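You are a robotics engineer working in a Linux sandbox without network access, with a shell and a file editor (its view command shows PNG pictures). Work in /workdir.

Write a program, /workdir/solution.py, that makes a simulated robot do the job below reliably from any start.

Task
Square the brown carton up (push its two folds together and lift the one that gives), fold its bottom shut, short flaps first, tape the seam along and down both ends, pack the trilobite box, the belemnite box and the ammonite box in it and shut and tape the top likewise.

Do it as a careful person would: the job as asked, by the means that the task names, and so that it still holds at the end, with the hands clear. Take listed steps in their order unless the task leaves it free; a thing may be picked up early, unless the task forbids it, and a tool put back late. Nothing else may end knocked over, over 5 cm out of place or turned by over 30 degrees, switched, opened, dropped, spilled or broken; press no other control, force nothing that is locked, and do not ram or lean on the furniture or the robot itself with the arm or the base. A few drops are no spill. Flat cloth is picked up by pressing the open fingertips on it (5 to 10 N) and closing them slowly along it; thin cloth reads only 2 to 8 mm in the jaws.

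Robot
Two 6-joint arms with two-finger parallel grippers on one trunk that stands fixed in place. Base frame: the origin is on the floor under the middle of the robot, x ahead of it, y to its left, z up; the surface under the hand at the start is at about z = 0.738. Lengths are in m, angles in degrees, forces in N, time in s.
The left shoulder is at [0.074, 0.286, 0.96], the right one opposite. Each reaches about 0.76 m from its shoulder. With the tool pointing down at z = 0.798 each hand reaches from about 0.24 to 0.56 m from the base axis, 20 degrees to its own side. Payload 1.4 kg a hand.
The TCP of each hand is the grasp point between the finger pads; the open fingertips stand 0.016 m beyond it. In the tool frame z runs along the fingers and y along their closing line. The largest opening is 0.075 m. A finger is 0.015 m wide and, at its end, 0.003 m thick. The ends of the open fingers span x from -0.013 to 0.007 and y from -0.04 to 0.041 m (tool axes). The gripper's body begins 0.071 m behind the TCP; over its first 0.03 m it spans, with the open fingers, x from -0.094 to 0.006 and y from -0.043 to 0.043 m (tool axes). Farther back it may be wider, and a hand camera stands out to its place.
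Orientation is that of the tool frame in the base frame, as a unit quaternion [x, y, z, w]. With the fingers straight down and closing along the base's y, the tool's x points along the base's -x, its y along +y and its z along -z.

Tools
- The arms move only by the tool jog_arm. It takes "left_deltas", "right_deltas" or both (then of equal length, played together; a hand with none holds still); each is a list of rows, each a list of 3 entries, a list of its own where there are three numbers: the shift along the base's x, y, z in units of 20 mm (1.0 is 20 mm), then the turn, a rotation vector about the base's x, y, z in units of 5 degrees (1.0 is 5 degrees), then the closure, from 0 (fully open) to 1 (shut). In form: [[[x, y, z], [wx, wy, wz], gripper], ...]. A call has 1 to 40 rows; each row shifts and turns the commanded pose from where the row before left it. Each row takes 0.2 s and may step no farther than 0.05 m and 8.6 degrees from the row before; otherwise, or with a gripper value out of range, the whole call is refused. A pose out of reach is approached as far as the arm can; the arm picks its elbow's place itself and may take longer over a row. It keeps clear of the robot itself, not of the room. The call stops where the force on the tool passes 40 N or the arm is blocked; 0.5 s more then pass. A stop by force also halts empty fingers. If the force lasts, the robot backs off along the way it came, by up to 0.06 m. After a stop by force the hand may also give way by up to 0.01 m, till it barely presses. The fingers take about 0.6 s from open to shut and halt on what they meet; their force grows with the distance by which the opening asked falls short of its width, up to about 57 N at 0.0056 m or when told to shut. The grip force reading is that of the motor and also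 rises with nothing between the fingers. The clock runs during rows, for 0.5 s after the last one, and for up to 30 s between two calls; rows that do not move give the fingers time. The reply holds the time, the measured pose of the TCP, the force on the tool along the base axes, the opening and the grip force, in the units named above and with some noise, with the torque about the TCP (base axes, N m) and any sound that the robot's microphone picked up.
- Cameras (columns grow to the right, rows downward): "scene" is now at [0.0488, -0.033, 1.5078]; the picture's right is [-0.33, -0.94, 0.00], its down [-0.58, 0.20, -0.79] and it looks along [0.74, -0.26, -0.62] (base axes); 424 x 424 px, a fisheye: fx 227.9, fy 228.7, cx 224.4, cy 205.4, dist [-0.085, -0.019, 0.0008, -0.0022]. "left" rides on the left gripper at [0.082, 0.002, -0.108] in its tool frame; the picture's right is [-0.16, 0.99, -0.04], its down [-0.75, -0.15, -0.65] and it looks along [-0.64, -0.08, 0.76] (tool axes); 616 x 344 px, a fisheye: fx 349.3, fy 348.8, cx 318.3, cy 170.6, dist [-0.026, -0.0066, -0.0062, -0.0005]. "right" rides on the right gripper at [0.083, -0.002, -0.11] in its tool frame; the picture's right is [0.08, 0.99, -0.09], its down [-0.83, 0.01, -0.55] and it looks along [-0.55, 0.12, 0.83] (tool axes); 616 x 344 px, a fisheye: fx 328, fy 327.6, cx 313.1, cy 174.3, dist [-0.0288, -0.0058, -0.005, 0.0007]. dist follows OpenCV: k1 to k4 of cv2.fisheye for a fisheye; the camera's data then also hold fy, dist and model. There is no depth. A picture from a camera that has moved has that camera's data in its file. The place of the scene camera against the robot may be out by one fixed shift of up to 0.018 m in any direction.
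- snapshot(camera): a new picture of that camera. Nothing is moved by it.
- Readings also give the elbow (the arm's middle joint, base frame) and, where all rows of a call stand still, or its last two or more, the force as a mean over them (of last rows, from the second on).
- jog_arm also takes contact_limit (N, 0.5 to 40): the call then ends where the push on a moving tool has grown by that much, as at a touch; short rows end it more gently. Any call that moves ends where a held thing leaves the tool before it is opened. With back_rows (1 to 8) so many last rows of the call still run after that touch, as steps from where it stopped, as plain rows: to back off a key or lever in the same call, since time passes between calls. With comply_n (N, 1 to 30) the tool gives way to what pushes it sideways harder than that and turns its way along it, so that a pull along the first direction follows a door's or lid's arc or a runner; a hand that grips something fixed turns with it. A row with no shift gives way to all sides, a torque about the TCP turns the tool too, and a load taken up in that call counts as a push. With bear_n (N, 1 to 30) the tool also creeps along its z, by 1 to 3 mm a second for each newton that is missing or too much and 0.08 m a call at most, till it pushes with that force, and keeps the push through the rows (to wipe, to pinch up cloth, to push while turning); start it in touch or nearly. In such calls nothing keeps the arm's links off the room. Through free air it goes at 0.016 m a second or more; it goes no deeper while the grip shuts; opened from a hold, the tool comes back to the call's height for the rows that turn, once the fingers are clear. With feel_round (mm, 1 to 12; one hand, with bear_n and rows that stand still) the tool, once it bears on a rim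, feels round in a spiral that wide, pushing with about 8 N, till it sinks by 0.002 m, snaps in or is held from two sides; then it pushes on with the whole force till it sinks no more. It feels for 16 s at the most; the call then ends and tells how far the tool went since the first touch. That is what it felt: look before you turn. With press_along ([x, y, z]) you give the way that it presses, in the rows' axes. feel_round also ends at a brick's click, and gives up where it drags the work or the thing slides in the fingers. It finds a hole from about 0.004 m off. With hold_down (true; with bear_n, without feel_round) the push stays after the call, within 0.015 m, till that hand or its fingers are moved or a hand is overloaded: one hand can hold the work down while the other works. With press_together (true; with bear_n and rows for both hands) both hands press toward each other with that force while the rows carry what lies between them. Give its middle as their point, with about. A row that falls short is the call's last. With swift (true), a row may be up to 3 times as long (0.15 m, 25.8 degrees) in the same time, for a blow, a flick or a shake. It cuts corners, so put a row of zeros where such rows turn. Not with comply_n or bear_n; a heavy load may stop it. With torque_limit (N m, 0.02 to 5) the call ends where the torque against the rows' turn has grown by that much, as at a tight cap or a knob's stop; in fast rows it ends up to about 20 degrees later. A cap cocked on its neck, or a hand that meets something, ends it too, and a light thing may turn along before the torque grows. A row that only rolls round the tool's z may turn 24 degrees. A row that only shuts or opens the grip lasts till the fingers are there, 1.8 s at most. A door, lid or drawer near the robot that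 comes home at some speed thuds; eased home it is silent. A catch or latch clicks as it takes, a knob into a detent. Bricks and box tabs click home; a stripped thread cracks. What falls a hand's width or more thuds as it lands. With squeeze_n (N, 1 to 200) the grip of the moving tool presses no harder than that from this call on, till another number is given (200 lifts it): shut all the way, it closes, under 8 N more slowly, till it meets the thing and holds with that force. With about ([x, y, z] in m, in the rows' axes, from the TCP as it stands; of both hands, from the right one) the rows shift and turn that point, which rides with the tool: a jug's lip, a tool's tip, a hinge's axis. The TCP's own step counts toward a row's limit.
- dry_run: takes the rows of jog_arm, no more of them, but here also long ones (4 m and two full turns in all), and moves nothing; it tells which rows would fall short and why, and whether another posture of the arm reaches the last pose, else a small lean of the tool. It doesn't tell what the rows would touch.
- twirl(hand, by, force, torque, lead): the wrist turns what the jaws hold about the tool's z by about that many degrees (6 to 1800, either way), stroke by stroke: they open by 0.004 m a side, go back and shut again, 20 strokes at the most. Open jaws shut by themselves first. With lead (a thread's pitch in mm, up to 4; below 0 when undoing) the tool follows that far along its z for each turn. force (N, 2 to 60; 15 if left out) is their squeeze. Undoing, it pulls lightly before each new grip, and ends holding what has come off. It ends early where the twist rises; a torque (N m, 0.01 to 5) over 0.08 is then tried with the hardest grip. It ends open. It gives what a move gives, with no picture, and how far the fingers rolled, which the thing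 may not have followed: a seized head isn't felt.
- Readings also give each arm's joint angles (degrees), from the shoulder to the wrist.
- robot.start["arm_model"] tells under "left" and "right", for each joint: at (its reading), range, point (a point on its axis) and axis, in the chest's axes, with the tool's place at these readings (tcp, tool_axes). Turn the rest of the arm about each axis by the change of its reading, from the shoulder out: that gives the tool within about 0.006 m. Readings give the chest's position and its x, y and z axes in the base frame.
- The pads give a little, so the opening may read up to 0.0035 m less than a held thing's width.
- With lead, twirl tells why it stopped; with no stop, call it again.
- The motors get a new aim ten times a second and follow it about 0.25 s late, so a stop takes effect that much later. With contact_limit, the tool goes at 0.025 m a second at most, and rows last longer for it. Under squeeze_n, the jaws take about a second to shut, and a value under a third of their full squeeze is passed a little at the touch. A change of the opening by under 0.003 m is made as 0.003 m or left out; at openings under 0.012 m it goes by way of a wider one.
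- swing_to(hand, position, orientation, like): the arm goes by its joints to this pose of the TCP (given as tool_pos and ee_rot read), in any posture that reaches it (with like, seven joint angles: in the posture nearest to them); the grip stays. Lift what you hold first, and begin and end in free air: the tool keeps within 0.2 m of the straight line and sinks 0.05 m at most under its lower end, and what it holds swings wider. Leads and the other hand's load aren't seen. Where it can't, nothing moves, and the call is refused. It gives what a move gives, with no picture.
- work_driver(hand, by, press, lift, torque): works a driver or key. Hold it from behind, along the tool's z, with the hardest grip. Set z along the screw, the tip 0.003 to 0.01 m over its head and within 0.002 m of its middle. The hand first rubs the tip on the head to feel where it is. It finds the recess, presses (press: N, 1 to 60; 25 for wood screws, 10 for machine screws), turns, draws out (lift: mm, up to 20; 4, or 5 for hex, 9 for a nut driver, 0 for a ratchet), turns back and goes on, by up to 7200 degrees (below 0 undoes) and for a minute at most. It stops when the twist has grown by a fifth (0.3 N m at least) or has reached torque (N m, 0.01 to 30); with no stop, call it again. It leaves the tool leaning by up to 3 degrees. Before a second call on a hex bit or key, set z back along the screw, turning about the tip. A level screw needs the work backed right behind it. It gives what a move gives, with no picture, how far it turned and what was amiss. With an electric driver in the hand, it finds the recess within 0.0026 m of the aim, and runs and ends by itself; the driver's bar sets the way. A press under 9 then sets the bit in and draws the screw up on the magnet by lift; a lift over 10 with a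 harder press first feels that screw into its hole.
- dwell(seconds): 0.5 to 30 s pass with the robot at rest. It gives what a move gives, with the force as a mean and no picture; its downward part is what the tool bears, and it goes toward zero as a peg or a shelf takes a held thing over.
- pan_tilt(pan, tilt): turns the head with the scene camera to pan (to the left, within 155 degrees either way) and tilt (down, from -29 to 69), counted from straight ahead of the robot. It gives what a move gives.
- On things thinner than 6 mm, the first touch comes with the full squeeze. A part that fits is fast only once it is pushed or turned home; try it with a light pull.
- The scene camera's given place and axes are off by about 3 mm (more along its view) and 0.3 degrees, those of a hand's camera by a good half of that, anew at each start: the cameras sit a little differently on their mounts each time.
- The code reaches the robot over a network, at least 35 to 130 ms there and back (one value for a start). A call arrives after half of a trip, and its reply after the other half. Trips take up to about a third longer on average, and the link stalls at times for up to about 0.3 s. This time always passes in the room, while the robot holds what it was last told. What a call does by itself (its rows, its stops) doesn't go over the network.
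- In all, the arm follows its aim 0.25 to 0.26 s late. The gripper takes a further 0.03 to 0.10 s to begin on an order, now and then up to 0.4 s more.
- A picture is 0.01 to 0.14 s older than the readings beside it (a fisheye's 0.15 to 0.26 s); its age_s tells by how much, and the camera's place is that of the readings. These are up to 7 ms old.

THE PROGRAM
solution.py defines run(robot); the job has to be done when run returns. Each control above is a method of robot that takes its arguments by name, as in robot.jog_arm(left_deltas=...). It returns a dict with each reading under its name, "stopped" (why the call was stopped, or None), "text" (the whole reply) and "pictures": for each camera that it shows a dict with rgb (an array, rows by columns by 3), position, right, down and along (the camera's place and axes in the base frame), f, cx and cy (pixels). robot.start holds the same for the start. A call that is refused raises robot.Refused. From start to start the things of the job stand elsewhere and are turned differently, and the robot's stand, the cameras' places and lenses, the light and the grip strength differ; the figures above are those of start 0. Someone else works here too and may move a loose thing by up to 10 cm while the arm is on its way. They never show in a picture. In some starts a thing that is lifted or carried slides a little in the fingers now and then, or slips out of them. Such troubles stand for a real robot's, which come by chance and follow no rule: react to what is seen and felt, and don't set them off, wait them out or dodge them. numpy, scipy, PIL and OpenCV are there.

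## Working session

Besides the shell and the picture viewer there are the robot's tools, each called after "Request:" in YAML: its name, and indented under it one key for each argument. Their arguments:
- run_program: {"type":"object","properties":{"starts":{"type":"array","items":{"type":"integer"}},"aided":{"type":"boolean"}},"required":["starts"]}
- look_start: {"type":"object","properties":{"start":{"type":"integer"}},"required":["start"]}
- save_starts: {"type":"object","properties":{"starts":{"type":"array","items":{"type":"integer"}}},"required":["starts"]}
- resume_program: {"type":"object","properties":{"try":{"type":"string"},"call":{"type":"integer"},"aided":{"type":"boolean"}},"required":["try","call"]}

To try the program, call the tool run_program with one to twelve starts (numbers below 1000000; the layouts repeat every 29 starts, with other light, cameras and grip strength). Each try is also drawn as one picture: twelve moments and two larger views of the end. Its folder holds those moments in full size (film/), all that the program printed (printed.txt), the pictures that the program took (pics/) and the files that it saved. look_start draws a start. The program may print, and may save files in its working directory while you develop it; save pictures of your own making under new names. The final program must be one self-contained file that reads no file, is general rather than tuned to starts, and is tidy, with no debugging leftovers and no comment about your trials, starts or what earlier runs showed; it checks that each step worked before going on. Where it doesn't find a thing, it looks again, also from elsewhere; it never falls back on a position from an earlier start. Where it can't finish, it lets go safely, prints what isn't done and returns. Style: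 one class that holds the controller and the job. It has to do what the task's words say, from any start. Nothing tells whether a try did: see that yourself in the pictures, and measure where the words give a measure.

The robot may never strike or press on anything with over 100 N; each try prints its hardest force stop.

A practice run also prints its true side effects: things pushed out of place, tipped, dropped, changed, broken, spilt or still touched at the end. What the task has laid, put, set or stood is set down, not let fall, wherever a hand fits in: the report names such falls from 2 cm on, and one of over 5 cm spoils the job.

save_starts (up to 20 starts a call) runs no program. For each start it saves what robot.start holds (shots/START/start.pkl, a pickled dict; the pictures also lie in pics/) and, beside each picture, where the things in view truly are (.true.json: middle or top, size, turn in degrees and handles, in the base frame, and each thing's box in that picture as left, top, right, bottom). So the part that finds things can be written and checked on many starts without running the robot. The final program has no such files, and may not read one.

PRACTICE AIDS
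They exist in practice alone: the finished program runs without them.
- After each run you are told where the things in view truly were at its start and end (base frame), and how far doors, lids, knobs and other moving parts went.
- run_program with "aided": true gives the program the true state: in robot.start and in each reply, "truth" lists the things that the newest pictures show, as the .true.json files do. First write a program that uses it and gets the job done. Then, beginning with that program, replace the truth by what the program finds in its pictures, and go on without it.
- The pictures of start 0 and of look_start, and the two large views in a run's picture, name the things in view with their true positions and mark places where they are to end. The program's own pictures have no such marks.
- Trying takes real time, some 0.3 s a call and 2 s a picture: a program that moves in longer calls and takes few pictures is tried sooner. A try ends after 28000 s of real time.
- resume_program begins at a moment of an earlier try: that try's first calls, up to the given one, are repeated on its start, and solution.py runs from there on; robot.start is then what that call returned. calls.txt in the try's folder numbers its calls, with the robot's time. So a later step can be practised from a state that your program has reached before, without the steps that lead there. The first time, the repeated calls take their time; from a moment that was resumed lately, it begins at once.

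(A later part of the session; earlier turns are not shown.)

```bash
cd /workdir; cat src/a_head.py src/b_shapes.py
```

```text
import cv2
import numpy as np
from scipy.optimize import least_squares

# The arms: lengths in m, angles in degrees, torques in N m.
SIDE = {"left": -1.0, "right": 1.0}
MATE = {"left": "right", "right": "left"}
UPPER_ARM, FOREARM, WRIST = 0.264, np.array([0.245, 0.0, 0.06]), 0.074
HAND = np.array([0.044, 0.0, 0.1663])
JOINT_LOW = np.array([-120, -40, 28, -85, 8, -116.0])
JOINT_HIGH = np.array([120, 112, 170, 85, 172, 116.0])
COMPLIANCE = np.array([0.72, 0.72, 0.72, 5.7, 5.7, 5.7])
FLEX = np.array([0.0, 0.06, 0.15, 0.45, 0.9, 0.9])
FRICTION = np.array([0.45, 1.1, 0.75, 0.75, 0.8, 0.6])
TIP = np.array([-0.003, 0.0, 0.016])
TCP = np.zeros(3)
CAMERA = np.array([0.082, 0.0, -0.109])
OPENING = 0.075
X, Y, Z = np.eye(3)


def rot(axis, degrees):
    """Rotation matrix (or an array of them) about a coordinate axis."""
    c, s = np.cos(np.radians(degrees)), np.sin(np.radians(degrees))
    i = "xyz".index(axis)
    j, k = (i + 1) % 3, (i + 2) % 3
    m = np.zeros(np.shape(degrees) + (3, 3))
    m[..., i, i], m[..., j, j], m[..., k, k], m[..., j, k], m[..., k, j] = 1, c, c, -s, s
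    return m


DOWN = rot("y", 180)


def turn_by(vector):
    return cv2.Rodrigues(np.radians(np.asarray(vector, float)))[0]


def turn_of(matrix):
    return np.degrees(cv2.Rodrigues(matrix)[0].ravel())


def from_quaternion(q):
    length = np.linalg.norm(q[:3]) + 1e-12
    return turn_by(np.asarray(q[:3]) / length * np.degrees(2 * np.arctan2(length, q[3])))


def unit(v):
    return np.asarray(v, float) / np.linalg.norm(v, axis=-1, keepdims=True)


def wrap(degrees, period=360):
    return (degrees + period / 2) % period - period / 2


def heading(v):
    return np.degrees(np.arctan2(v[1], v[0]))


def shoulder(hand):
    return np.array([0.06, -0.3 * SIDE[hand], 0.96])


def inverse(hand, p, axes):
    """Joint angles for tool poses."""
    side, fore = SIDE[hand], np.linalg.norm(FOREARM)
    w = p - axes @ HAND - shoulder(hand)
    yaw = np.degrees(np.arctan2(w[..., 1], w[..., 0]))
    m = rot("z", -yaw) @ axes @ rot("y", -90)
    pitch = np.arctan2(-m[..., 2, 0], m[..., 0, 0])
    r = np.hypot(w[..., 0], w[..., 1]) - 0.02 - WRIST * np.cos(pitch)
    z = w[..., 2] + WRIST * np.sin(pitch)
    cosine = (r * r + z * z - UPPER_ARM ** 2 - fore ** 2) / (2 * UPPER_ARM * fore)
    bend = np.arccos(np.clip(cosine, -1, 1))
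    lift = np.degrees(np.arctan2(r, z) - np.arctan2(fore * np.sin(bend), UPPER_ARM + fore * np.cos(bend)))
    elbow = np.degrees(bend + np.arctan2(FOREARM[2], FOREARM[0]))
    return np.stack([side * yaw, lift, elbow, np.degrees(pitch) - lift - elbow + 90,
                     90 - side * np.degrees(np.arcsin(np.clip(m[..., 1, 0], -1, 1))),
                     side * np.degrees(np.arctan2(-m[..., 1, 2], m[..., 1, 1]))], -1)


def forward(hand, q):
    """Tool position and axes, with a point on each joint and its axis."""
    side = SIDE[hand]
    plane = rot("z", side * q[0])
    wrist = plane @ rot("y", q[1] + q[2] + q[3] - 90)
    axes = wrist @ rot("z", -side * (q[4] - 90)) @ rot("x", side * q[5]) @ rot("y", 90)
    points = np.cumsum([shoulder(hand), 0.02 * plane[:, 0], plane @ rot("y", q[1]) @ Z * UPPER_ARM,
                        plane @ rot("y", q[1] + q[2] - 90) @ FOREARM, WRIST * wrist[:, 0], TCP], 0)
    hinges = np.array([side * Z, plane[:, 1], plane[:, 1], plane[:, 1], -side * wrist[:, 2], side * axes[:, 2]])
    return points[-1] + axes @ HAND, axes, points, hinges


def joint_margin(q):
    return np.minimum(q - JOINT_LOW, JOINT_HIGH - q).min(-1)


# Balls (x, y, z, radius in mm, tool axes) that fill a finger and the rest of a hand.
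FINGER_BALLS = np.array([[-9, 1, 12, 3], [3, 1, 12, 3], [-22, 3, -5, 6], [1, 3, -5, 6], [-38, 7, -25, 10],
                         [-20, 7, -25, 10], [-2, 7, -25, 10], [-52, 11, -43, 13], [-28, 11, -43, 13],
                         [-4, 11, -43, 13], [-83, 12, -56, 12]]) / 1000
HAND_BALLS = np.array([[x, y, -76, 15] for x in (-81, -44, -7) for y in (-31, 0, 31)]
                      + [[-44, 0, z, 31] for z in (-110, -140, -170)]
                      + [[10, 0, -120, 12], [45, 0, -120, 12], [85, -8, -120, 21], [85, 8, -120, 21]]) / 1000
STAND = (np.array([0.0, 0.0, 0.828]), np.eye(3), np.array([0.175, 0.46, 0.028]))
POST = (np.array([0.0, 0.0, 1.2]), np.eye(3), np.array([0.105, 0.1, 0.36]))


def arm_balls(hand, p, axes, opening=0.0, cargo=()):
    """Centres and radii of balls that fill the hand and the forearm in these poses; the fingertips come first."""
    q = inverse(hand, p, axes)
    finger = FINGER_BALLS + [0, opening / 2, 0, 0]
    balls = np.vstack([np.stack([finger, finger * [1, -1, 1, 1]], 1).reshape(-1, 4), HAND_BALLS, *cargo])
    plane = rot("z", SIDE[hand] * q[..., 0])
    link = plane @ rot("y", q[..., 1:4].sum(-1) - 90)
    knuckle = p - axes @ HAND
    wrist = knuckle - WRIST * link[..., 0]
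    elbow = shoulder(hand) + 0.02 * plane[..., 0] + (plane @ rot("y", q[..., 1]))[..., 2] * UPPER_ARM
    arm = np.stack([knuckle + 0.06 * link[..., 2]] + [wrist + (elbow - wrist) * k for k in (0, 0.25, 0.5, 0.75, 1)], -2)
    return (np.concatenate([p[..., None, :] + balls[:, :3] @ np.swapaxes(axes, -1, -2), arm], -2),
            np.r_[balls[:, 3], [0.04] * 6])


def box_distance(points, box):
    centre, axes, half = box
    d = np.abs((points - centre) @ axes) - half
    return np.linalg.norm(np.maximum(d, 0), axis=-1) + np.minimum(d.max(-1), 0)


def grid(*ranges):
    return np.stack(np.meshgrid(*ranges, indexing="ij"), -1).reshape(-1, len(ranges))


# Small turns with their sizes, and a spread of the tool's orientations, from straight down to level.
TILTS, TILTED = map(np.array, zip(*[(turn_by(spin), np.linalg.norm(spin)) for spin in grid(*[range(-14, 15, 7)] * 3)]))
STANCES = np.array([rot("z", way) @ rot("y", lean) @ rot("z", roll - way) @ DOWN for lean in range(0, 91, 8)
                    for way in np.arange(0, 360, 360 / int(1 + 40 * np.sin(np.radians(lean))))
                    for roll in range(0, 360, 15)])


# The things. The carton's x runs along its short walls and its y along its long walls, from the middle of its foot.
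LONG, SHORT, WALL, FLAP, CARD = 0.2, 0.14, 0.091, 0.07, 0.0035
TUBE = WALL / 2 + FLAP + 0.001
UPENDED, UPRIGHT = WALL + FLAP + 0.001, WALL + CARD
FLAT = [(0.005 * Z, np.eye(3), np.array([TUBE - 0.001, (LONG + SHORT) / 2 - 0.002, 0.005]))]
FACES = {"left": Y, "right": -Y, "near": -X, "far": X}
CORNERS = np.array([[i, j, k] for i in (-1, 1) for j in (-1, 1) for k in (-1, 1)])
# The gun's x runs from its handle to its roller; z points up from its middle as it lies.
GUN_HEIGHT, GUN_WEIGHT = 0.029, 4.5
HANDLE, ROLL, ROLLER = np.array([[-0.092, -0.0175, 0], [0.034, 0.0075, 0], [0.141, -0.05, 0]])
GUN = [(HANDLE, np.eye(3), np.array([0.062, 0.011, 0.016])), (ROLLER, np.eye(3), np.array([0.011, 0.011, 0.027]))] + [
    (ROLL, rot("z", turn), np.array([0.052, 0.0215, 0.025])) for turn in (0, 45, 90, 135)]
RED_PARTS = [(HANDLE, np.eye(3), np.array([0.062, 0.01, 0.016]))] + [
    (ROLL + 0.026 * Z, rot("z", turn), np.array([0.0365, 0.0098, 0.0002])) for turn in range(0, 180, 30)]
GUN_BALLS = np.array([[x, -0.0175, 0, 0.017] for x in (-0.138, -0.11, -0.08, -0.05)]
                     + [[0.034 + x, 0.0075 + y, 0, 0.028] for x in (-0.024, 0.024) for y in (-0.024, 0.024)]
                     + [[0.14, y, z, 0.014] for y in (-0.05, -0.025) for z in (-0.014, 0.014)])
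LEAFLET = [(np.array([0.1, 0, 0.095]), rot("y", 18), np.array([0.065, 0.21, 0.15]))]
BOARD = [(0.007 * Z, np.eye(3), np.array([0.062, 0.14, 0.007]))]
TABLE = [(np.array([0.65, -0.2, -0.05]), np.eye(3), np.array([0.5, 1, 0.05]))]
# A box's place is the middle of its lid.
BOX_HEIGHT, BOARD_HEIGHT, BOX_WEIGHT = 0.036, 0.008, 1.1
BOX = [(-BOX_HEIGHT / 2 * Z, np.eye(3), np.array([0.04, 0.025, BOX_HEIGHT / 2]))]
SPECIMENS = {"trilobite": [-0.12, -0.02, 0.14], "belemnite": [-0.055, 0.1, -0.045], "ammonite": [0.26, -0.12, -0.14]}


def frame(place):
    """Origin and axes that belong to a place (x, y, z, heading)."""
    return np.array(place[:3], float), rot("z", place[3])


def at(place, *point):
    origin, axes = frame(place)
    return origin + np.squeeze(np.array(point, float)) @ axes.T


def at_all(places, points):
    return places[:, None, :3] + points @ rot("z", -places[:, 3])


def placed(place, boxes):
    origin, axes = frame(place)
    return [(origin + axes @ centre, axes @ own, half) for centre, own, half in boxes]


def slab(start, end, across, half_width, half_thickness=0.002):
    along = unit(end - start)
    return ((start + end) / 2, np.stack([across, along, np.cross(across, along)], 1),
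            np.array([half_width, np.linalg.norm(end - start) / 2, half_thickness]))


def folds(angle):
    """The folds of the lying carton, opened so far: lower left, lower right, upper right, upper left."""
    lower = np.array([[0, LONG / 2, CARD], [0, -LONG / 2, CARD]])
    return np.vstack([lower, lower[::-1] + SHORT * rot("x", -angle) @ -Y])


def lying_carton(angle, height=UPENDED):
    """Its four sides, with the open end toward the robot; the rim would stand at this height."""
    corners = folds(angle) + (height - UPENDED) / 2 * X
    return [slab(corners[i - 1], corners[i], X, (height + FLAP) / 2, CARD) for i in range(4)]


def flap_point(height, face, angle, radius, out=0.0):
    """A point of an upper flap, bent in so far, of the standing carton with its rim at this height."""
    normal, c, s = FACES[face], np.cos(np.radians(angle)), np.sin(np.radians(angle))
    hinge = normal * [SHORT / 2, LONG / 2, 0] + (height - CARD * abs(normal[1])) * Z
    return hinge + radius * (c * Z - s * normal) + out * (c * normal + s * Z)


def standing_carton(height, flaps):
    """Its four flaps, then its four walls."""
    tops, walls = [], []
    for (face, normal), angle in zip(FACES.items(), flaps):
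        across, half = np.cross(Z, normal), (LONG if normal[0] else SHORT) / 2
        tops.append(slab(*(flap_point(height, face, angle, r, CARD / 2) for r in (0, FLAP)), across, half - 0.004))
        hinge = flap_point(height, face, 0, 0, CARD / 2)
        walls.append(slab(hinge * [1, 1, 0], hinge, across, half))
    return tops + walls


def flat_outline():
    """Points on the outline of the flat carton's upper face, from its middle, and the outward normal at each."""
    middle, end = LONG / 2 - SHORT, -LONG / 2 - SHORT
    edges = [([-0.036, LONG / 2], [0.036, LONG / 2], Y), ([-0.039, end], [0.039, end], -Y)]
    for k in (-1, 1):
        edges += [([0.055 * k, LONG / 2 - CARD], [0.105 * k, LONG / 2 - CARD], Y),
                  ([0.055 * k, end + CARD], [0.108 * k, end + CARD], -Y),
                  ([(TUBE - CARD) * k, LONG / 2 - 0.012], [(TUBE - CARD) * k, middle + 0.012], k * X),
                  ([0.055 * k, middle + CARD], [0.105 * k, middle + CARD], -Y),
                  ([0.055 * k, middle - CARD], [0.105 * k, middle - CARD], Y),
                  ([TUBE * k, middle - 0.012], [TUBE * k, end + 0.012], k * X)]
    runs = [np.linspace(a, b, int(np.hypot(*np.subtract(a, b)) / 0.012) + 1) for a, b, _ in edges]
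    points = np.vstack(runs)
    return (np.c_[points, np.interp(points[:, 1], [middle, LONG / 2], [2 * CARD + 0.005, 2 * CARD])] + SHORT / 2 * Y,
            np.vstack([[edge[2]] * len(run) for edge, run in zip(edges, runs)]))


def ring(centre, radius, count=10):
    return centre + radius * rot("z", np.arange(count) * 360 / count)[:, :, 0]


def border(half_x, half_y, z=0.0, count=5):
    steps = np.linspace(-0.85, 0.85, count)
    return np.vstack([grid(steps * half_x, [-half_y, half_y], [z]), grid([-half_x, half_x], steps * half_y, [z])])



def apart(change):
    """About how far a thing's corners move with this change of its place."""
    return np.linalg.norm(np.r_[change[:2], change[3] / 700])


CELL = 0.005
MAP = grid(np.arange(170) * CELL + 0.05, np.arange(320) * CELL - 1.05, [0]).reshape(170, 320, 3)
```

```bash
cd /workdir; cat src/c_sight.py src/d_ways.py src/m_motion.py
```

```text
# Pictures. A view is a picture with its camera's place, axes and lens.
def view_of(picture):
    u, _, v = np.linalg.svd(np.array([picture[key] for key in ("right", "down", "along")], float).T)
    return {"rgb": np.asarray(picture["rgb"], np.float32), "position": np.array(picture["position"], float),
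            "axes": u @ v, "focus": np.array([picture["f"], picture["fy"]]),
            "middle": np.array([picture["cx"], picture["cy"]]), "lens": np.r_[picture["dist"][::-1], 1]}


def project(view, points):
    q = (points - view["position"]) @ view["axes"]
    radius = np.hypot(q[..., 0], q[..., 1]) + 1e-9
    angle = np.arctan2(radius, q[..., 2])
    bent = angle * np.polyval(view["lens"], np.minimum(angle, 1.2) ** 2)
    return q[..., :2] * (bent / radius)[..., None] * view["focus"] + view["middle"]


def ground(view, pixels, z):
    """Where the rays through these pixels reach the height z."""
    m = (pixels - view["middle"]) / view["focus"]
    angle = bent = np.linalg.norm(m, axis=-1, keepdims=True) + 1e-9
    for _ in range(8):
        angle = bent / np.polyval(view["lens"], np.minimum(angle, 1.2) ** 2)
    rays = np.concatenate([m * np.sin(angle) / bent, np.cos(angle)], -1) @ view["axes"].T
    return view["position"] + rays * ((z - view["position"][2]) / rays[..., 2])[..., None]


def sample(image, pixels):
    """An image's values at these pixels; 0 outside it."""
    flat = pixels.reshape(-1, 2).astype(np.float32)
    rows = np.resize(flat, (len(flat) // 512 + 1, 512, 2))
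    values = cv2.remap(image.astype(np.float32), rows, None, cv2.INTER_LINEAR)
    return values.reshape(-1, *image.shape[2:])[:len(flat)].reshape(pixels.shape[:-1] + image.shape[2:])


def on_map(image, points):
    return sample(image, (points[..., 1::-1] - MAP[0, 0, 1::-1]) / CELL)


def spread(image, size):
    return cv2.dilate(image.astype(np.float32), cv2.getStructuringElement(cv2.MORPH_ELLIPSE, (size, size)))


def ramp(value, low, high):
    return np.clip((value - low) / (high - low), 0, 1)


def silhouette(view, boxes, corner=0, zoom=1, shape=None):
    mask = np.zeros(shape or view["rgb"].shape[:2], np.uint8)
    for outline in project(view, np.array([centre + (CORNERS * half) @ axes.T for centre, axes, half in boxes]).reshape(-1, 8, 3)):
        hull = cv2.convexHull(np.round(((outline - corner + 0.5) * zoom - 0.5) * 16).astype(np.int32))
        cv2.fillConvexPoly(mask, hull, 1, cv2.LINE_8, 4)
    return mask


def classify(view, table, brown):
    """Add to a view how much each pixel looks like felt, card, red plastic or paper, from 0 to 1."""
    rgb = view["rgb"] + 8
    spots = project(view, grid(np.arange(0.25, 0.62, 0.01), np.arange(-0.7, 0.3, 0.01), [table]))
    colours = sample(np.log(cv2.blur(rgb, (3, 3))), spots)[sample(view["clear"], spots) > 0.99]
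    redness = colours @ [1.2, -1, 0]
    felt = np.median(colours[redness < np.percentile(redness, 40)], 0)
    for _ in range(3):
        off = colours - felt
        felt = np.median(colours[(np.ptp(off, axis=1) < 0.12) & (np.abs(off.mean(1)) < 0.4)], 0)
    tint = np.log(cv2.GaussianBlur(rgb, (0, 0), 0.6)) - felt
    red, blue, bright = tint[..., 0] - tint[..., 1], tint[..., 2] - tint[..., 1], tint.mean(-1)
    warmth = rgb[..., 0] - 1.2 * np.exp(felt[0] - felt[2]) * rgb[..., 2]
    view["tint"] = tint
    view["felt"] = ramp(np.hypot(red, blue), 0.2, 0.1) * ramp(np.abs(bright), 0.7, 0.45)
    view["card"] = spread(ramp(red - blue, 0.6 * brown, 0.75 * brown), 3) * ramp(warmth / np.maximum(spread(warmth, 3), 5), 0.15, 0.85)
    view["red"] = ramp(np.log(rgb[..., 0] * rgb[..., 1:].min(-1) / rgb[..., 1] ** 2), 0.08, 0.24)
    view["paper"] = ramp(bright, 0.35, 0.7)


def search(view, probes, places):
    """The place at which the probes (an image and points of the thing, each) read most, and its score, 1 at best."""
    readings = [sample(np.dstack([(2 * image - 1) * view["clear"], view["clear"]]), project(view, at_all(places, points))).mean(1)
                for image, points in probes]
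    readings = np.array([reading[:, 0] / (0.15 + 0.85 * reading[:, 1]) for reading in readings])
    scores = (readings.mean(0) + readings.min(0)) / 2
    return places[scores.argmax()], scores.max()


def home_in(view, probes, places):
    for step in (0.008, 0.003, 0.001):
        place, score = search(view, probes, places)
        places = place + grid(*[np.arange(-2, 3) * step] * 2, [0], np.arange(-2, 3) * step * 400)
    return search(view, probes, places)


def fit(view, weights, shape, start, steps):
    """The parameters whose shape covers most weight, and the share that this is of all the weight around it."""
    cols, rows, width, height = cv2.boundingRect(spread(silhouette(view, shape(start)), 81).astype(np.uint8))
    window = cv2.resize(weights[rows:rows + height, cols:cols + width].astype(np.float32), None, fx=3, fy=3)

    def covered(parameters):
        return window[silhouette(view, shape(parameters), (cols, rows), 3, window.shape) > 0]

    best, moves = np.array(start, float), np.diag(steps)[np.nonzero(steps)]
    most = covered(best).sum()
    for scale in 0.5 ** np.arange(6):
        for _ in range(8):
            before = most
            for move in np.vstack([moves, -moves]) * scale:
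                gain = covered(best + move).sum()
                if gain > most:
                    best, most = best + move, gain
            if most == before:
                break
    return best, most / (window[window > 0].sum() + 500)


def edge_pixels(view, image, points, normals, reach):
    """Where a bright face gives way to dark near these points of its outline, the way out there, and which show it."""
    pixels = project(view, points)
    out = unit(project(view, points + 0.002 * normals) - pixels)
    offsets = np.arange(-reach - 4, reach + 4.1, 0.5)
    lines = pixels[:, None] + offsets[:, None] * out[:, None]
    light, clear = sample(cv2.GaussianBlur(image, (0, 0), 0.6), lines), sample(view["clear"], lines)
    light = np.maximum(light, 0.55 * light[:, :4].mean(1, keepdims=True))
    drop = (light[:, 4:-12] - light[:, 12:-4]) * clear[:, 14:-2] * np.linspace(1, 0.5, len(offsets) - 16)
    around = drop.argmax(1)[:, None] + np.arange(2, 15)
    profile = np.take_along_axis(light, around, 1)
    slope = np.maximum(-np.diff(profile), 0) ** 2 + 1e-6
    found = pixels + out * ((offsets[around[:, 1:]] - 0.25) * slope).sum(1, keepdims=True) / slope.sum(1, keepdims=True)
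    return found, out, (np.take_along_axis(clear, around, 1).min(1) > 0.99) & (profile[:, -1] < 0.7 * profile[:, 0])


def resect(view, place, shown):
    """The camera's pose from the flat carton that lies at a place and seems to lie at another, and how firmly that fixes it."""
    points, normals = flat_outline()
    points, normals, turn = at(place, points), normals @ frame(place)[1].T, rot("z", place[3] - shown[3])
    position, axes = place[:3] + turn @ (view["position"] - shown[:3]), turn @ view["axes"]
    solid = cv2.medianBlur((view["card"] * 255).astype(np.uint8), 15).astype(np.float32)

    def moved(by):
        return dict(view, position=position + by[:3] / 1000, axes=turn_by(by[3:6]) @ axes)

    def misfit(by):
        return np.r_[by / [30, 30, 30, 5, 5, 5, 0.5], ((project(moved(by), points[seen]) - pixels[seen]) * out[seen]).sum(1) + by[6]]

    change = np.zeros(7)
    for reach in (24, 24, 8, 4, 2):
        pixels, out, seen = edge_pixels(moved(change), solid if reach > 4 else view["rgb"][..., 0], points, normals, reach)
        result = least_squares(misfit, change, loss="soft_l1", f_scale=reach / 4, max_nfev=15)
        change = result.x
    if (np.abs(result.fun[7:]) < 0.8).sum() < max(35, 0.85 * seen.sum()):
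        return None
    doubt = np.linalg.inv(result.jac.T @ result.jac)[:6, :6] + np.diag([1.2] * 3 + [0.25] * 3) ** 2
    return moved(change)["position"], moved(change)["axes"], np.linalg.inv(np.linalg.cholesky(doubt))


def labels(view, centre, reach, step):
    """The white labels that lie at the height of this centre and near it: place, length and tint of each one's frame."""
    span = np.arange(-reach, reach, step)
    pixels = project(view, centre + grid(span, span, [0])).reshape(len(span), -1, 2)
    light = sample(view["rgb"].min(-1), pixels)
    closing = np.ones((int(0.007 / step) | 1,) * 2)
    white = cv2.morphologyEx(light, cv2.MORPH_CLOSE, closing)
    white = cv2.morphologyEx(white, cv2.MORPH_OPEN, cv2.getStructuringElement(cv2.MORPH_ELLIPSE, (int(0.012 / step) | 1,) * 2))
    white = (white > 0.76 * spread(white, int(0.024 / step) | 1)) & (white > 90)
    found = []
    for contour in cv2.findContours(white.astype(np.uint8), cv2.RETR_LIST, cv2.CHAIN_APPROX_NONE)[0]:
        m = cv2.moments(contour)
        if m["m00"] * step ** 2 < 0.0008:
            continue
        spreads, ways = np.linalg.eigh(np.array([[m["mu02"], m["mu11"]], [m["mu11"], m["mu20"]]]) / m["m00"])
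        width, length = (np.sqrt(12 * spreads) + 1) * step
        if 0.045 < length < 0.08 and 1.3 < length / width < 2.6 and m["m00"] > 0.9 * 12 * np.sqrt(spreads.prod()):
            middle = centre + np.array([m["m01"], m["m10"], 0]) / m["m00"] * step - [reach, reach, 0]
            place = np.r_[middle, wrap(heading(ways[:, 1]), 180)]
            lid, label = (np.median(sample(view["rgb"] + 8, project(view, at(place, border(length / 2 + d, width / 2 + d)))), 0)
                          for d in (0.006, -0.005))
            found.append((place, length, np.log(lid / label) - np.log(lid / label).mean()))
    return found


# Ways to hold and to press. The best place for the work, which both hands reach well (x, y, heading):
IDEAL = np.array([0.44, -0.12, 0, 5])
# Where two fingertips squeeze the carton in each of its states: half its size along x and y, height, force.
HUGS = {"flat": (0.095, 0.14, 0.011, 4), "tube": (SHORT / 2 + CARD, LONG / 2 + CARD, 0.09, 3), "tray": (SHORT / 2 + CARD, LONG / 2 + CARD, 0.11, 3.5),
        "upright": (SHORT / 2 + CARD, LONG / 2 + CARD, 0.07, 6)}
# A squeezing hand's twist, pitch, lean and roll, and the share of the carton's turn that it leaves out.
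SQUEEZES = np.vstack([grid(range(-45, 46, 15), [0], (27, 38, 50, 62), range(0, 360, 45), (0, 0.5)),
                      grid(range(-30, 31, 30), (-45, -25, 25), (27, 42), range(0, 360, 90), (0, 0.5))])
# The tool's axes and its TCP in the gun's frame.
GRIPS = {"carrying": (rot("y", -12) @ DOWN, np.array([-0.062, -0.0175, -0.005])),
         "taping": (rot("y", -5) @ DOWN @ rot("z", 180), np.array([-0.045, -0.0175, -0.005]))}
# The flanks of the shut fingers that press on a flap's edge (normal and point), and the fingertips' corner.
FLANKS = [(np.array([-0.777, 0, 0.629]), np.array([-0.025, 0, 0.001]))] + [
    (np.array([0, 0.94 * k, 0.34]), np.array([-0.01, 0.009 * k, -0.003])) for k in (1, -1)]
CORNER = np.array([-0.012, 0, 0.016])
# Holds on a box (tilt, lean, half turn, offset along it), as the tool's axes and its fingertips' place in the box's frame.
HOLDS = grid((-24, -12, 0, 12, 24), (-48, -36, -28, -22, -11, 0, 11, 22, 28, 36, 48), (0, 180), (-0.012, 0, 0.012))
HOLD_AXES = rot("x", HOLDS[:, 0]) @ rot("y", HOLDS[:, 1]) @ rot("z", HOLDS[:, 2]) @ DOWN
HOLD_TIPS = HOLDS[:, 3:] * X - 0.019 * Z
# The boxes' places in the carton, and the hand's sideways tilt at each.
SLOTS = {"trilobite": (0, -0.052, 0), "belemnite": (0.032, 0.05, -14), "ammonite": (-0.03, 0.05, 14)}


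def squeeze_axes(side, twist, pitch, lean, roll=0):
    return rot("z", twist) @ rot("y", pitch) @ rot("x", side * lean) @ rot("z", roll) @ DOWN


def least(places, cost):
    return places[np.argmin(cost)]


def lack(value, wanted):
    return np.maximum(wanted - value, 0)


class Trouble(Exception):
    """A step could not be done."""


class Packer:
    def __init__(self, robot):
        self.robot = robot
        self.reading = robot.start
        self.offset = {hand: np.zeros(6) for hand in SIDE}
        self.shift = {hand: np.zeros(3) for hand in SIDE}
        self.load = {hand: (0.0, TCP) for hand in SIDE}
        self.closure = {hand: 0.0 for hand in SIDE}
        self.cargo = {hand: () for hand in SIDE}
        self.bracket = {hand: np.zeros(3) for hand in SIDE}
        self.obstacles = {"stand": [STAND, POST]}
        self.sight, self.table, self.brown = np.zeros(3), 0.74, 0.35
        self.carton = self.shape = self.grasp = self.gun = self.felt = self.backdrop = None
        self.spot = self.parking = self.gun_home = None
        self.boxes = {}
        self.sent, self.goal, self.slack, self.aim = {}, {}, {}, {}
        for hand in SIDE:
            self.resync(hand)

    # ------------------------------------------------------------------ motion

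    def call(self, name, **arguments):
        reply = getattr(self.robot, name)(**arguments)
        if "left_tool_pos" in reply:
            self.reading = reply
        return reply

    def joints(self, hand):
        return np.delete(np.array(self.reading[hand + "_joint angles"], float), 2)

    def width(self, hand):
        return self.reading[hand + "_grip_width"]

    def torques(self, hand, q, push=TCP, point=TIP):
        """Joint torques from the arm's own weight, and from its load and its push at a point of the tool."""
        p, axes, points, hinges = forward(hand, q)
        centres = np.array([points[1:3].mean(0), points[2:4].mean(0), points[4], points[4] + 0.035 * axes[:, 2],
                            p + axes @ [-0.04, 0, -0.09]])
        weights = np.triu(np.ones((6, 6)))[:, 1:] * [12.8, 9.8, 4.4, 3.4, 7.4]
        own = np.cross(weights @ centres - weights.sum(1)[:, None] * points, -Z)
        weight, centre = self.load[hand]
        outer = np.cross(p + axes @ centre - points, -weight * Z) - np.cross(p + axes @ point - points, push)
        return (own * hinges).sum(1), (outer * hinges).sum(1)

    def true_pose(self, hand, q):
        p, axes = forward(hand, q + self.offset[hand] + FLEX * sum(self.torques(hand, q)))[:2]
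        return p + self.shift[hand], axes

    def pose(self, hand, point=TCP):
        """Where a point of the tool truly is, and the tool's axes."""
        p, axes = self.true_pose(hand, self.joints(hand))
        return p + axes @ point, axes

    def aimed(self, hand, point=TCP):
        p, axes = self.aim[hand][:2]
        return p + axes @ point, axes

    def resync(self, hand):
        self.sent[hand] = np.array(self.reading[hand + "_tool_pos"]), from_quaternion(self.reading[hand + "_ee_rot"])
        self.goal[hand], self.slack[hand] = self.joints(hand), np.zeros(6)
        self.aim[hand] = (*self.pose(hand), np.zeros(3), TIP)

    def margin(self, hand, p, axes, point=TCP):
        """Degrees left to the nearest joint limit in these poses."""
        return joint_margin(inverse(hand, p - axes @ point - self.shift[hand], axes) - self.offset[hand])

    def balls(self, hand, p, axes, opening):
        centres, radii = arm_balls(hand, p - self.shift[hand], axes, opening, self.cargo[hand])
        return centres + self.shift[hand], radii

    def gaps(self, hand, p, axes, opening=0.0, other=False, touch=(), **instead):
        """Room between the arm in these poses and the obstacles, of which the fingertips may touch some, and the other arm."""
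        centres, radii = self.balls(hand, p, axes, opening)
        worth = np.clip(0.12 / np.linalg.norm(centres - (p + axes @ TIP)[..., None, :], axis=-1), 1, 3)
        room = {}
        for name, boxes in {**self.obstacles, **instead}.items():
            if boxes:
                gaps = (np.min([box_distance(centres, box) for box in boxes], 0) - radii) * worth
                room[name] = gaps[..., 8 * (name in touch):].min(-1)
        if other:
            theirs, sizes = self.balls(MATE[hand], *other[:2], self.width(MATE[hand]))
            apart = (centres ** 2).sum(-1)[..., None] - 2 * centres @ theirs.T + (theirs ** 2).sum(-1)
            room["arm"] = (np.sqrt(np.abs(apart)) - radii[:, None] - sizes).min((-1, -2))
        return room

    def ease(self, hand, p, axes, point=TIP, touch=("table", "carton"), **more):
        """How comfortable poses are: below 0 they can't be taken, at 1 there is room to spare."""
        p = p - axes @ point
        axes = np.broadcast_to(axes, p.shape + (3,))
        ease = np.minimum(self.margin(hand, p, axes) / 15, 1)
        able = ease > -0.5
        if able.any():
            room = np.min(list(self.gaps(hand, p[able], axes[able], touch=touch, **more).values()), 0)
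            ease[able] = np.minimum(ease[able], room / 0.025)
        ease[~able] -= 5
        return ease

    def stance(self, hand, positions, liked, point=TIP, **more):
        """The tool axes, near those that are liked, in which all these positions are easiest; and that ease."""
        ease = self.ease(hand, np.array(positions)[:, None], TILTS @ liked, point, **more).min(0)
        best = np.argmax(np.minimum(ease, 0.25 + ease / 4) - TILTED / 70)
        return TILTS[best] @ liked, ease[best]

    def wanted_joints(self, hand, aim):
        """The readings that belong to an aim, and how far the motors give under its forces."""
        q = inverse(hand, aim[0] - self.shift[hand], aim[1])
        own, outer = self.torques(hand, q, *aim[2:])
        return q - self.offset[hand] - FLEX * (own + outer), COMPLIANCE * outer

    def route(self, hand, p, axes, other):
        """Aims that lead to a pose by evenly turning joints, in a bow that clears the obstacles."""
        q0, q1 = (inverse(hand, end[0] - self.shift[hand], end[1]) for end in (self.aim[hand], (p, axes)))
        t = np.linspace(0, np.pi, 25)[:, None]
        plain, turns = map(np.array, zip(*[forward(hand, q)[:2] for q in q0 + (q1 - q0) * (1 - np.cos(t)) / 2]))
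        inward, options = unit((shoulder(hand) - plain) * [1, 1, 0]), []
        opening = max(self.width(hand), (1 - self.closure[hand]) * OPENING)
        for rise, back in ((0, 0), (0.03, 0), (0.06, 0), (0.1, 0), (0.06, 0.05), (0.15, 0), (0.15, 0.06), (0.22, 0), (0.22, 0.1)):
            path = plain + self.shift[hand] + np.sin(t) * (rise * Z + back * inward)
            room = np.array([*self.gaps(hand, path, turns, opening, other).values(), self.margin(hand, path, turns) / 200])
            options.append(((np.minimum(room[:, [0, -1]].min(1), 0.035) - room.min(1)).max(), path))
            if options[-1][0] < 0.005:
                break
        path = min(options, key=lambda option: option[0])[1]
        q = inverse(hand, path - self.shift[hand], turns)
        spins = [np.linalg.norm(turn_of(b @ a.T)) for a, b in zip(turns, turns[1:])]
        rows = np.max([np.linalg.norm(np.diff(path, axis=0), axis=1) * 175, spins, np.abs(np.diff(q, axis=0)).max(1)], 0)
        rows = np.r_[0, np.cumsum(rows)] / (5 if self.load[hand][0] else 6.7)
        t = np.linspace(0, 1, int(rows[-1]) + 3)[1:]
        q = np.transpose([np.interp((t - np.sin(2 * np.pi * t) / 25) * rows[-1], rows, joint) for joint in q.T])
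        return [(p + self.shift[hand], axes, TCP, TIP) for p, axes in (forward(hand, row)[:2] for row in q)]

    def command(self, hand, aim):
        """The pose to send for an aim: past it by what the joints give and by their friction."""
        q, give = self.wanted_joints(hand, aim)
        goal = q - give
        change = goal - self.goal[hand]
        self.slack[hand] += np.minimum(np.abs(change) / 0.25, 1) * (np.sign(change) * FRICTION - self.slack[hand])
        self.goal[hand], self.aim[hand] = goal, aim
        return forward(hand, np.clip(goal + self.slack[hand], JOINT_LOW, JOINT_HIGH))[:2]

    def play(self, paths, **options):
        """Run the hands' aims together; False if the robot stopped short."""
        rows = {hand: [] for hand in paths}
        for i in range(max(map(len, paths.values()))):
            steps = {}
            for hand, path in paths.items():
                p, axes = self.command(hand, path[min(i, len(path) - 1)])
                steps[hand] = (p - self.sent[hand][0]) / 0.02, turn_of(axes @ self.sent[hand][1].T) / 5
                self.sent[hand] = p, axes
            parts = int(max(max(np.linalg.norm(d) / 2.45, np.linalg.norm(w) / 1.69) for d, w in steps.values())) + 1
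            for hand, (d, w) in steps.items():
                rows[hand] += [[(d / parts).tolist(), (w / parts).tolist(), float(self.closure[hand])]] * parts
        for i in range(0, len(rows[hand]), 40):
            reply = self.call("jog_arm", **{hand + "_deltas": rows[hand][i:i + 40] for hand in paths}, **options)
            if reply["stopped"] or any("out of reach" in key for key in reply):
                for hand in paths:
                    self.resync(hand)
                return False
        return True

    def sweep(self, stops, point=TIP, step=0.03, turn=6.0, **options):
        """Lead a point of each hand's tool straight through its (position, axes[, push]) stops, the hands in step."""
        paths = {hand: [self.aim[hand]] for hand in stops}
        for together in zip(*stops.values()):
            starts = [(p + axes @ point, axes, push) for p, axes, push, _ in (path[-1] for path in paths.values())]
            legs = np.array([[stop[0] - p, turn_of(stop[1] @ axes.T), (stop[2] if len(stop) > 2 else TCP) - push]
                             for stop, (p, axes, push) in zip(together, starts)])
            count = int((np.linalg.norm(legs, axis=-1) / [step, turn, 3]).max() - 1e-6) + 1
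            for t in np.arange(1, count + 1) / count:
                for path, (p, axes, push), (shift, spin, more) in zip(paths.values(), starts, legs * t):
                    axes = turn_by(spin) @ axes
                    path.append((p + shift - axes @ point, axes, push + more, point))
        return self.play({hand: path[1:] for hand, path in paths.items()}, **options)

    def move(self, hand, *stops, **options):
        return self.sweep({hand: stops}, **options)

    def nudge(self, hand, by, push=TCP, point=TIP, **options):
        p, axes = self.aimed(hand, point)
        return self.move(hand, (p + by, axes, push), point=point, **options)

    def travel(self, goals, point=TIP, pause=0):
        """Take a point of each hand's tool through free air to a position, with these axes."""
        for _ in range(2):
            paths = {hand: self.route(hand, p - axes @ point, axes, len(goals) == 1 and self.aim[MATE[hand]])
                     for hand, (p, axes) in goals.items()}
            if self.play({hand: path + path[-1:] * pause for hand, path in paths.items()}):
                return
            for hand in goals:
                self.nudge(hand, 0.04 * Z)
        raise Trouble("the arm's way is blocked")

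    def rest(self, *hands, out=35):
        """Take hands to the side, out of the scene camera's way."""
        self.travel({hand: (shoulder(hand) + rot("z", -out * SIDE[hand]) @ [0.27, 0, 0.03],
                            rot("z", -out * SIDE[hand]) @ rot("y", -15) @ DOWN) for hand in hands})

    def jaws(self, hand, opening, **options):
        self.closure[hand] = float(np.clip(1 - opening / OPENING, 0, 1))
        self.play({hand: [self.aim[hand]]}, **options)

    def miss(self, hand, point=TIP):
        return self.pose(hand, point)[0] - self.aimed(hand, point)[0]

    def settle(self, *hands, point=TIP, within=0.0015, tries=3):
        """Work off what friction leaves between aim and pose, in free air."""
        for _ in range(tries):
            late = [hand for hand in hands if np.linalg.norm(self.miss(hand, point)) > within]
            if not late:
                return
            for hand in late:
                error = self.wanted_joints(hand, self.aim[hand])[0] - self.joints(hand)
                slack = self.slack[hand]
                onward = np.where(error * slack > 0, slack + error * [1, 1, 1, 0.6, 0.6, 0.6], np.sign(error) * FRICTION * 0.8)
                self.slack[hand] = np.where(np.abs(error) > [0.1, 0.1, 0.12, 0.2, 0.2, 0.4], np.clip(onward, -3, 3), slack)
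            self.play({hand: [self.aim[hand]] for hand in late})
```

```bash
cd /workdir; cat src/n_look.py
```

```text
    # ------------------------------------------------------------------ sight

    def look(self, camera="scene"):
        return self.prepare(camera, self.call("snapshot", camera=camera)["pictures"][camera])

    def prepare(self, camera, picture):
        """A view from where the camera truly is, in which the arms are marked."""
        view = dict(view_of(picture), camera=camera)
        if camera == "scene":
            view["position"] += self.sight
        else:
            p, axes = np.array(self.reading[camera + "_tool_pos"]), from_quaternion(self.reading[camera + "_ee_rot"])
            view["mount"], view["joints"] = ((view["position"] - p) @ axes, axes.T @ view["axes"]), self.joints(camera)
            self.set_camera(view)
        clear = 1 - silhouette(view, [(STAND[0] + y * Y, STAND[1], STAND[2] * [1, 0.1, 1])
                                      for y in np.arange(-0.42, 0.43, 0.07) if camera == "scene"])
        for hand in SIDE:
            centres, radii = self.balls(hand, *self.pose(hand), self.width(hand))
            limbs = np.linspace(centres[-1], [centres[-5], shoulder(hand) - 0.06 * Z], 12).reshape(-1, 3)
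            centres, radii = np.vstack([centres, limbs]), np.r_[radii, [0.038] * 24] + (0.005 if hand == camera else 0.012)
            ahead = (centres - view["position"]) @ view["axes"]
            for pixel, radius, q in zip(project(view, centres), radii, ahead):
                if q[2] > radius:
                    cv2.circle(clear, (int(pixel[0]), int(pixel[1])), int(view["focus"][0] * radius / np.linalg.norm(q)) + 1, 0, -1)
        view["clear"] = clear * (cv2.blur(view["rgb"].max(-1), (5, 5)) > 14)
        classify(view, self.table, self.brown if camera == "scene" else 0.35)
        return view

    def set_camera(self, view):
        p, axes = self.true_pose(view["camera"], view["joints"])
        view["position"], view["axes"] = p + axes @ (view["mount"][0] + self.bracket[view["camera"]]), axes @ view["mount"][1]

    def places(self, step=0.02, turns=range(0, 360, 15), near=None, reach=0.13):
        """Places to search: all over the table, or near one."""
        low, high = ([0.2, -0.85], [0.72, 0.42]) if near is None else (near[:2] - reach, near[:2] + reach)
        return grid(np.arange(low[0], high[0], step), np.arange(low[1], high[1], step), [self.table], turns)

    def spot_flat(self, view, near=None):
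        """The place of the flat carton's middle, and how well it matches."""
        face = grid(np.linspace(-0.1, 0.1, 4), np.linspace(-0.155, 0.155, 5), [0.01])
        if near is None:
            felt = sample(view["felt"] * view["clear"], project(view, MAP + self.table * Z)) > 0.5
            felt = cv2.medianBlur(felt.astype(np.uint8), 13)
            places = self.places(0.025, range(-60, 120, 10))
            places = places[on_map(cv2.fillConvexPoly(felt, cv2.convexHull(cv2.findNonZero(felt)), 1), places) > 0.5]
        else:
            places = self.places(0.01, near[3] + np.arange(-6, 7, 3), near, 0.06)
        probes = [(view["card"], face), (view["card"], border(0.108, 0.163, 0.01))]
        place = search(view, probes + [(view["felt"], border(0.14, 0.19))], places)[0]
        return home_in(view, probes + [(1 - view["card"], border(0.122, 0.177, 0.01))], self.places(0.008, place[3] + np.arange(-6, 7, 3), place, 0.028))

    def spot_gun(self, view):
        """The place under the gun's middle, and how well it matches."""
        thing, lift = 1 - view["felt"], GUN_HEIGHT * Z
        handle = HANDLE + lift + grid(np.linspace(-0.052, 0.045, 6), [0], [0.008])
        around = np.vstack([handle[:5] + 0.034 * Y, handle[:5] - 0.034 * Y, handle[:1] - 0.03 * X, ring(ROLL + lift, 0.09)[[2, 3, 7, 8]]])
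        probes = [(spread(view["red"], 3), handle), (thing, ring(ROLL + lift, 0.046)), (view["felt"], around)]
        place, score = home_in(view, probes, self.places(0.015, range(-60, 121, 10)))
        fitted = fit(view, (2 * thing - 1) * view["clear"], lambda p: placed(p + [0, 0, GUN_HEIGHT, 0], GUN), place, [0.004, 0.004, 0, 2])[0]
        return (fitted if np.linalg.norm(fitted[:2] - place[:2]) < 0.025 else place), score

    def spot_hub(self, view):
        """The gun's place from its red handle and hub in a view from close by, and how well it matches."""
        handle, hub = HANDLE + grid(np.linspace(-0.02, 0.055, 5), [0], [GUN_HEIGHT + 0.014]), ROLL + (GUN_HEIGHT + 0.026) * Z
        probes = [(view["red"], handle), (view["red"], ring(hub, 0.027)), (1 - view["red"], ring(hub, 0.047)),
                  (1 - view["red"], np.vstack([handle + 0.022 * Y, handle - 0.022 * Y]))]
        place, score = home_in(view, probes, self.places(0.008, self.gun[3] + np.arange(-20, 21, 5), self.gun, 0.04))
        return fit(view, (2 * view["red"] - 1) * view["clear"], lambda p: placed(p + [0, 0, GUN_HEIGHT, 0], RED_PARTS), place,
                   [0.002, 0.002, 0, 1])[0], score

    def spot_leaflet(self, view):
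        across = np.linspace(-0.195, 0.195, 9)
        sides = grid([0.0, 0.02], [-0.23, 0.23], [0])
        return home_in(view, [(view["paper"], grid([0.005], across, [0.008])), (1 - view["felt"], grid([0.03], across, [0.09])),
                              (view["felt"], np.vstack([grid([-0.009], across, [0]), sides]))],
                       grid(np.arange(0.44, 0.86, 0.007), np.arange(-0.55, 0.2, 0.025), [self.table], range(-36, 37, 4)))

    def spot_board(self, view):
        lids = np.array(list(self.boxes.values()))[:, :2]
        start = np.r_[lids.mean(0), self.table, heading(np.linalg.svd(lids - lids.mean(0))[2][1])]
        others = silhouette(view, sum((self.obstacles[name] for name in ("carton", *self.boxes)), []))
        return fit(view, (1 - 2 * view["felt"]) * view["clear"] * (1 - spread(others, 3)), lambda p: placed(p, BOARD), start,
                   [0.003, 0.003, 0, 2])[0]

    def spot_boxes(self, view, centre, reach, step):
        """The places of the lids at this height and their labels' lengths, by the boxes' names."""
        found = {}
        for place, length, tint in labels(view, centre, reach, step):
            likeness = {name: tint @ unit(colour) for name, colour in SPECIMENS.items()}
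            name = max(likeness, key=likeness.get)
            if likeness[name] > max(0.45 * np.linalg.norm(SPECIMENS[name]), 0.7 * np.linalg.norm(tint), found.get(name, [0])[0]):
                found[name] = likeness[name], place, length
        return {name: value[1:] for name, value in found.items()}

    def vantages(self, hand, target, count):
        """Poses, as unlike as may be, from which a hand's camera overlooks a target."""
        gaze = unit([-0.58, 0, 0.81])
        stances = STANCES[STANCES @ gaze @ Z < -0.72]
        poses = np.vstack([target - stances @ (CAMERA + distance * gaze) for distance in (0.32, 0.41)])
        stances = np.vstack([stances, stances])
        q = inverse(hand, poses, stances)
        able = np.nonzero((joint_margin(q) > 10) & (np.abs(q[:, [0, 5]]).max(1) < 65))[0]
        ease = self.ease(hand, poses[able] - 0.03 * Z, stances[able], TCP, (), opening=OPENING)
        able = able[ease > ease.max() - 0.1]
        unlike = np.linalg.norm((q[able, None] - q[able]) * [1, 1, 1, 1, 1, 0.3], axis=-1)
        picks = [unlike.sum(1).argmax()]
        while len(picks) < count:
            picks.append(unlike[picks].min(0).argmax())
        return [(poses[i], stances[i]) for i in sorted(able[picks], key=lambda i: q[i, 4])]

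    def calibrate(self, views, place):
        """Find the errors of both arms from their views of the flat carton; return its true place."""
        fixes = [(view, resect(view, place, self.spot_flat(view, place)[0])) for view in views]
        fixes = [(view, *fix) for view, fix in fixes if fix]
        if min(sum(fix[0]["camera"] == hand for fix in fixes) for hand in SIDE) < 2:
            return None
        spreads = np.r_[0.015, 0.015, 0.01, 3, ([0.8, 0.7, 0.7, 4, 1.2, 2] + [0.002] * 3 + [0.0013] * 3) * 2]

        def misfit(guess):
            values, misfits = guess * spreads, [guess]
            for hand, own in zip(SIDE, values[4:].reshape(2, 12)):
                home = shoulder(hand) + 0.25 * X
                self.offset[hand], self.shift[hand], self.bracket[hand] = own[:6], TCP, own[9:]
                self.shift[hand] = own[6:9] + home - self.true_pose(hand, inverse(hand, home, DOWN))[0]
            for view, position, axes, firmness in fixes:
                self.set_camera(view)
                off = at(np.r_[place[:3], 0] + values[:4], position - place[:3]) - view["position"]
                misfits.append(firmness @ np.r_[off * 1000, turn_of(rot("z", values[3]) @ axes @ view["axes"].T)])
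            return np.concatenate(misfits)

        guess = least_squares(misfit, np.zeros(len(spreads)), loss="soft_l1", f_scale=2.5, max_nfev=10, ftol=1e-3).x
        misfit(guess)
        return place + guess[:4] * spreads[:4]

    def take_stock(self, view):
        """Note where the things and the free felt are; False if something isn't seen."""
        place, score = self.spot_flat(view)
        gun, gun_score = self.spot_gun(view)
        boxes = self.spot_boxes(view, np.array([0.45, 0.0, self.table + BOARD_HEIGHT + BOX_HEIGHT]), 0.45, 0.0015)
        if score < 0.3 or gun_score < 0.4 or len(boxes) < len(SPECIMENS):
            return False
        self.brown = np.median(sample(view["tint"] @ [1, 0, -1], project(view, at(place, border(0.08, 0.12)))))
        classify(view, self.table, self.brown)
        self.set_carton(fit(view, (2 * view["card"] - 1) * view["clear"], lambda p: placed(p, FLAT), place, [0.003, 0.003, 0, 1])[0], FLAT)
        self.set_gun(gun)
        for name, (lid, _) in boxes.items():
            self.set_box(name, lid)
        self.obstacles.update(table=placed([0, 0, self.table, 0], TABLE), board=placed(self.spot_board(view), BOARD),
                              leaflet=placed(self.spot_leaflet(view)[0], LEAFLET))
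        movable = spread(silhouette(view, self.obstacles["carton"] + self.obstacles["gun"]
                                    + placed(gun, [([0.11, -0.03, 0.03], np.eye(3), [0.045, 0.03, 0.03])])), 7)
        self.backdrop = spread(view["card"] > 0.3, 3) * (1 - movable)
        felt = sample(np.maximum(view["felt"] * view["clear"], movable), project(view, MAP + self.table * Z)) > 0.2
        felt = cv2.medianBlur(felt.astype(np.uint8), 5)
        self.felt = (cv2.distanceTransform(felt, cv2.DIST_L2, 5) - cv2.distanceTransform(1 - felt, cv2.DIST_L2, 5)) * CELL
        return True

    def survey(self):
        """Find the things, and tie both arms and the scene camera to the flat carton."""
        for more, (pan, tilt) in enumerate(((-20, 58), (-10, 62), (-30, 54), (-15, 50))):
            self.rest(*SIDE, out=80 + 4 * more)
            self.call("pan_tilt", pan=pan, tilt=tilt)
            scene, views = self.look(), []
            if not self.take_stock(scene):
                continue
            for hand in SIDE:
                for pose in self.vantages(hand, self.carton[:3], 4 + more):
                    self.travel({hand: pose}, TCP, pause=3)
                    views.append(self.look(hand))
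                self.rest(hand)
            place = self.calibrate(views, self.carton) if self.track() < 0.008 else None
            if place is None:
                continue
            self.aim = {hand: (*self.pose(hand), TCP, TIP) for hand in SIDE}
            error, ray = place[:3] - ground(scene, project(scene, self.carton[:3]), place[2]), unit(place[:3] - scene["position"])
            self.table, self.sight = place[2], self.sight + error - ray * (error @ ray)
            scene["position"] += error - ray * (error @ ray)
            if self.take_stock(scene):
                slots = grid([-0.1, -0.08, -0.06, 0.06, 0.08, 0.1], [(LONG - SHORT) / 2], [0.012])
                return self.set_carton(min((place, place - [0, 0, 0, 180]), key=lambda own: sum(
                    sample((view["tint"][..., 0] - 0.5) * view["clear"], project(view, at(own, slots))).sum() for view in views)))
        raise Trouble("the carton, the boxes and the tape gun were not all found")

    def set_carton(self, place, shape=None):
        self.carton, self.shape = np.array(place, float), shape or self.shape
        self.obstacles["carton"] = placed(self.carton, self.shape)

    def set_gun(self, place):
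        self.gun, self.obstacles["gun"] = place, placed(place + [0, 0, GUN_HEIGHT, 0], GUN)

    def set_box(self, name, place):
        self.boxes[name], self.obstacles[name] = place, placed(place, BOX)

    def match(self, view, shape, place):
        """The place, near this one, at which a shape fits the card in a scene view, and how well."""
        others = sum((self.obstacles.get(name, []) for name in ("gun", "board", *self.boxes)), [])
        weights = np.minimum(2 * view["card"] - 1, 1 - self.backdrop) * view["clear"] * (1 - spread(silhouette(view, others), 5))
        for _ in range(3):
            before = place
            place, quality = fit(view, weights, lambda p: placed(p, shape), before, [0.008, 0.008, 0, 4])
            if np.linalg.norm(place[:2] - before[:2]) < 0.03:
                break
        return place, quality

    def track(self):
        """Look where the carton is; return how far that is from where it was thought to be."""
        place, quality = self.match(self.look(), self.shape, self.carton)
        moved = apart(place - self.carton)
        self.set_carton(place)
        return moved

    def recognise(self, *guesses):
        """Look which of these places and shapes the carton is nearest to; return its number."""
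        view = self.look()
        places, qualities = zip(*[self.match(view, shape, place) for place, shape in guesses])
        best = np.argmax(qualities)
        self.set_carton(places[best], guesses[best][1])
        self.note(*qualities, self.carton)
        return best

    def room(self, places, outline, *skip):
        """How far an outline at these places stays from the other things, and how far within the felt."""
        points = at_all(places, outline)
        boxes = [box for name, own in self.obstacles.items() if name not in ("table", *skip) for box in own]
        return (np.min([box_distance(points, box).min(1) for box in boxes], 0),
                on_map(self.felt + 1, points).min(1) - 1)
```

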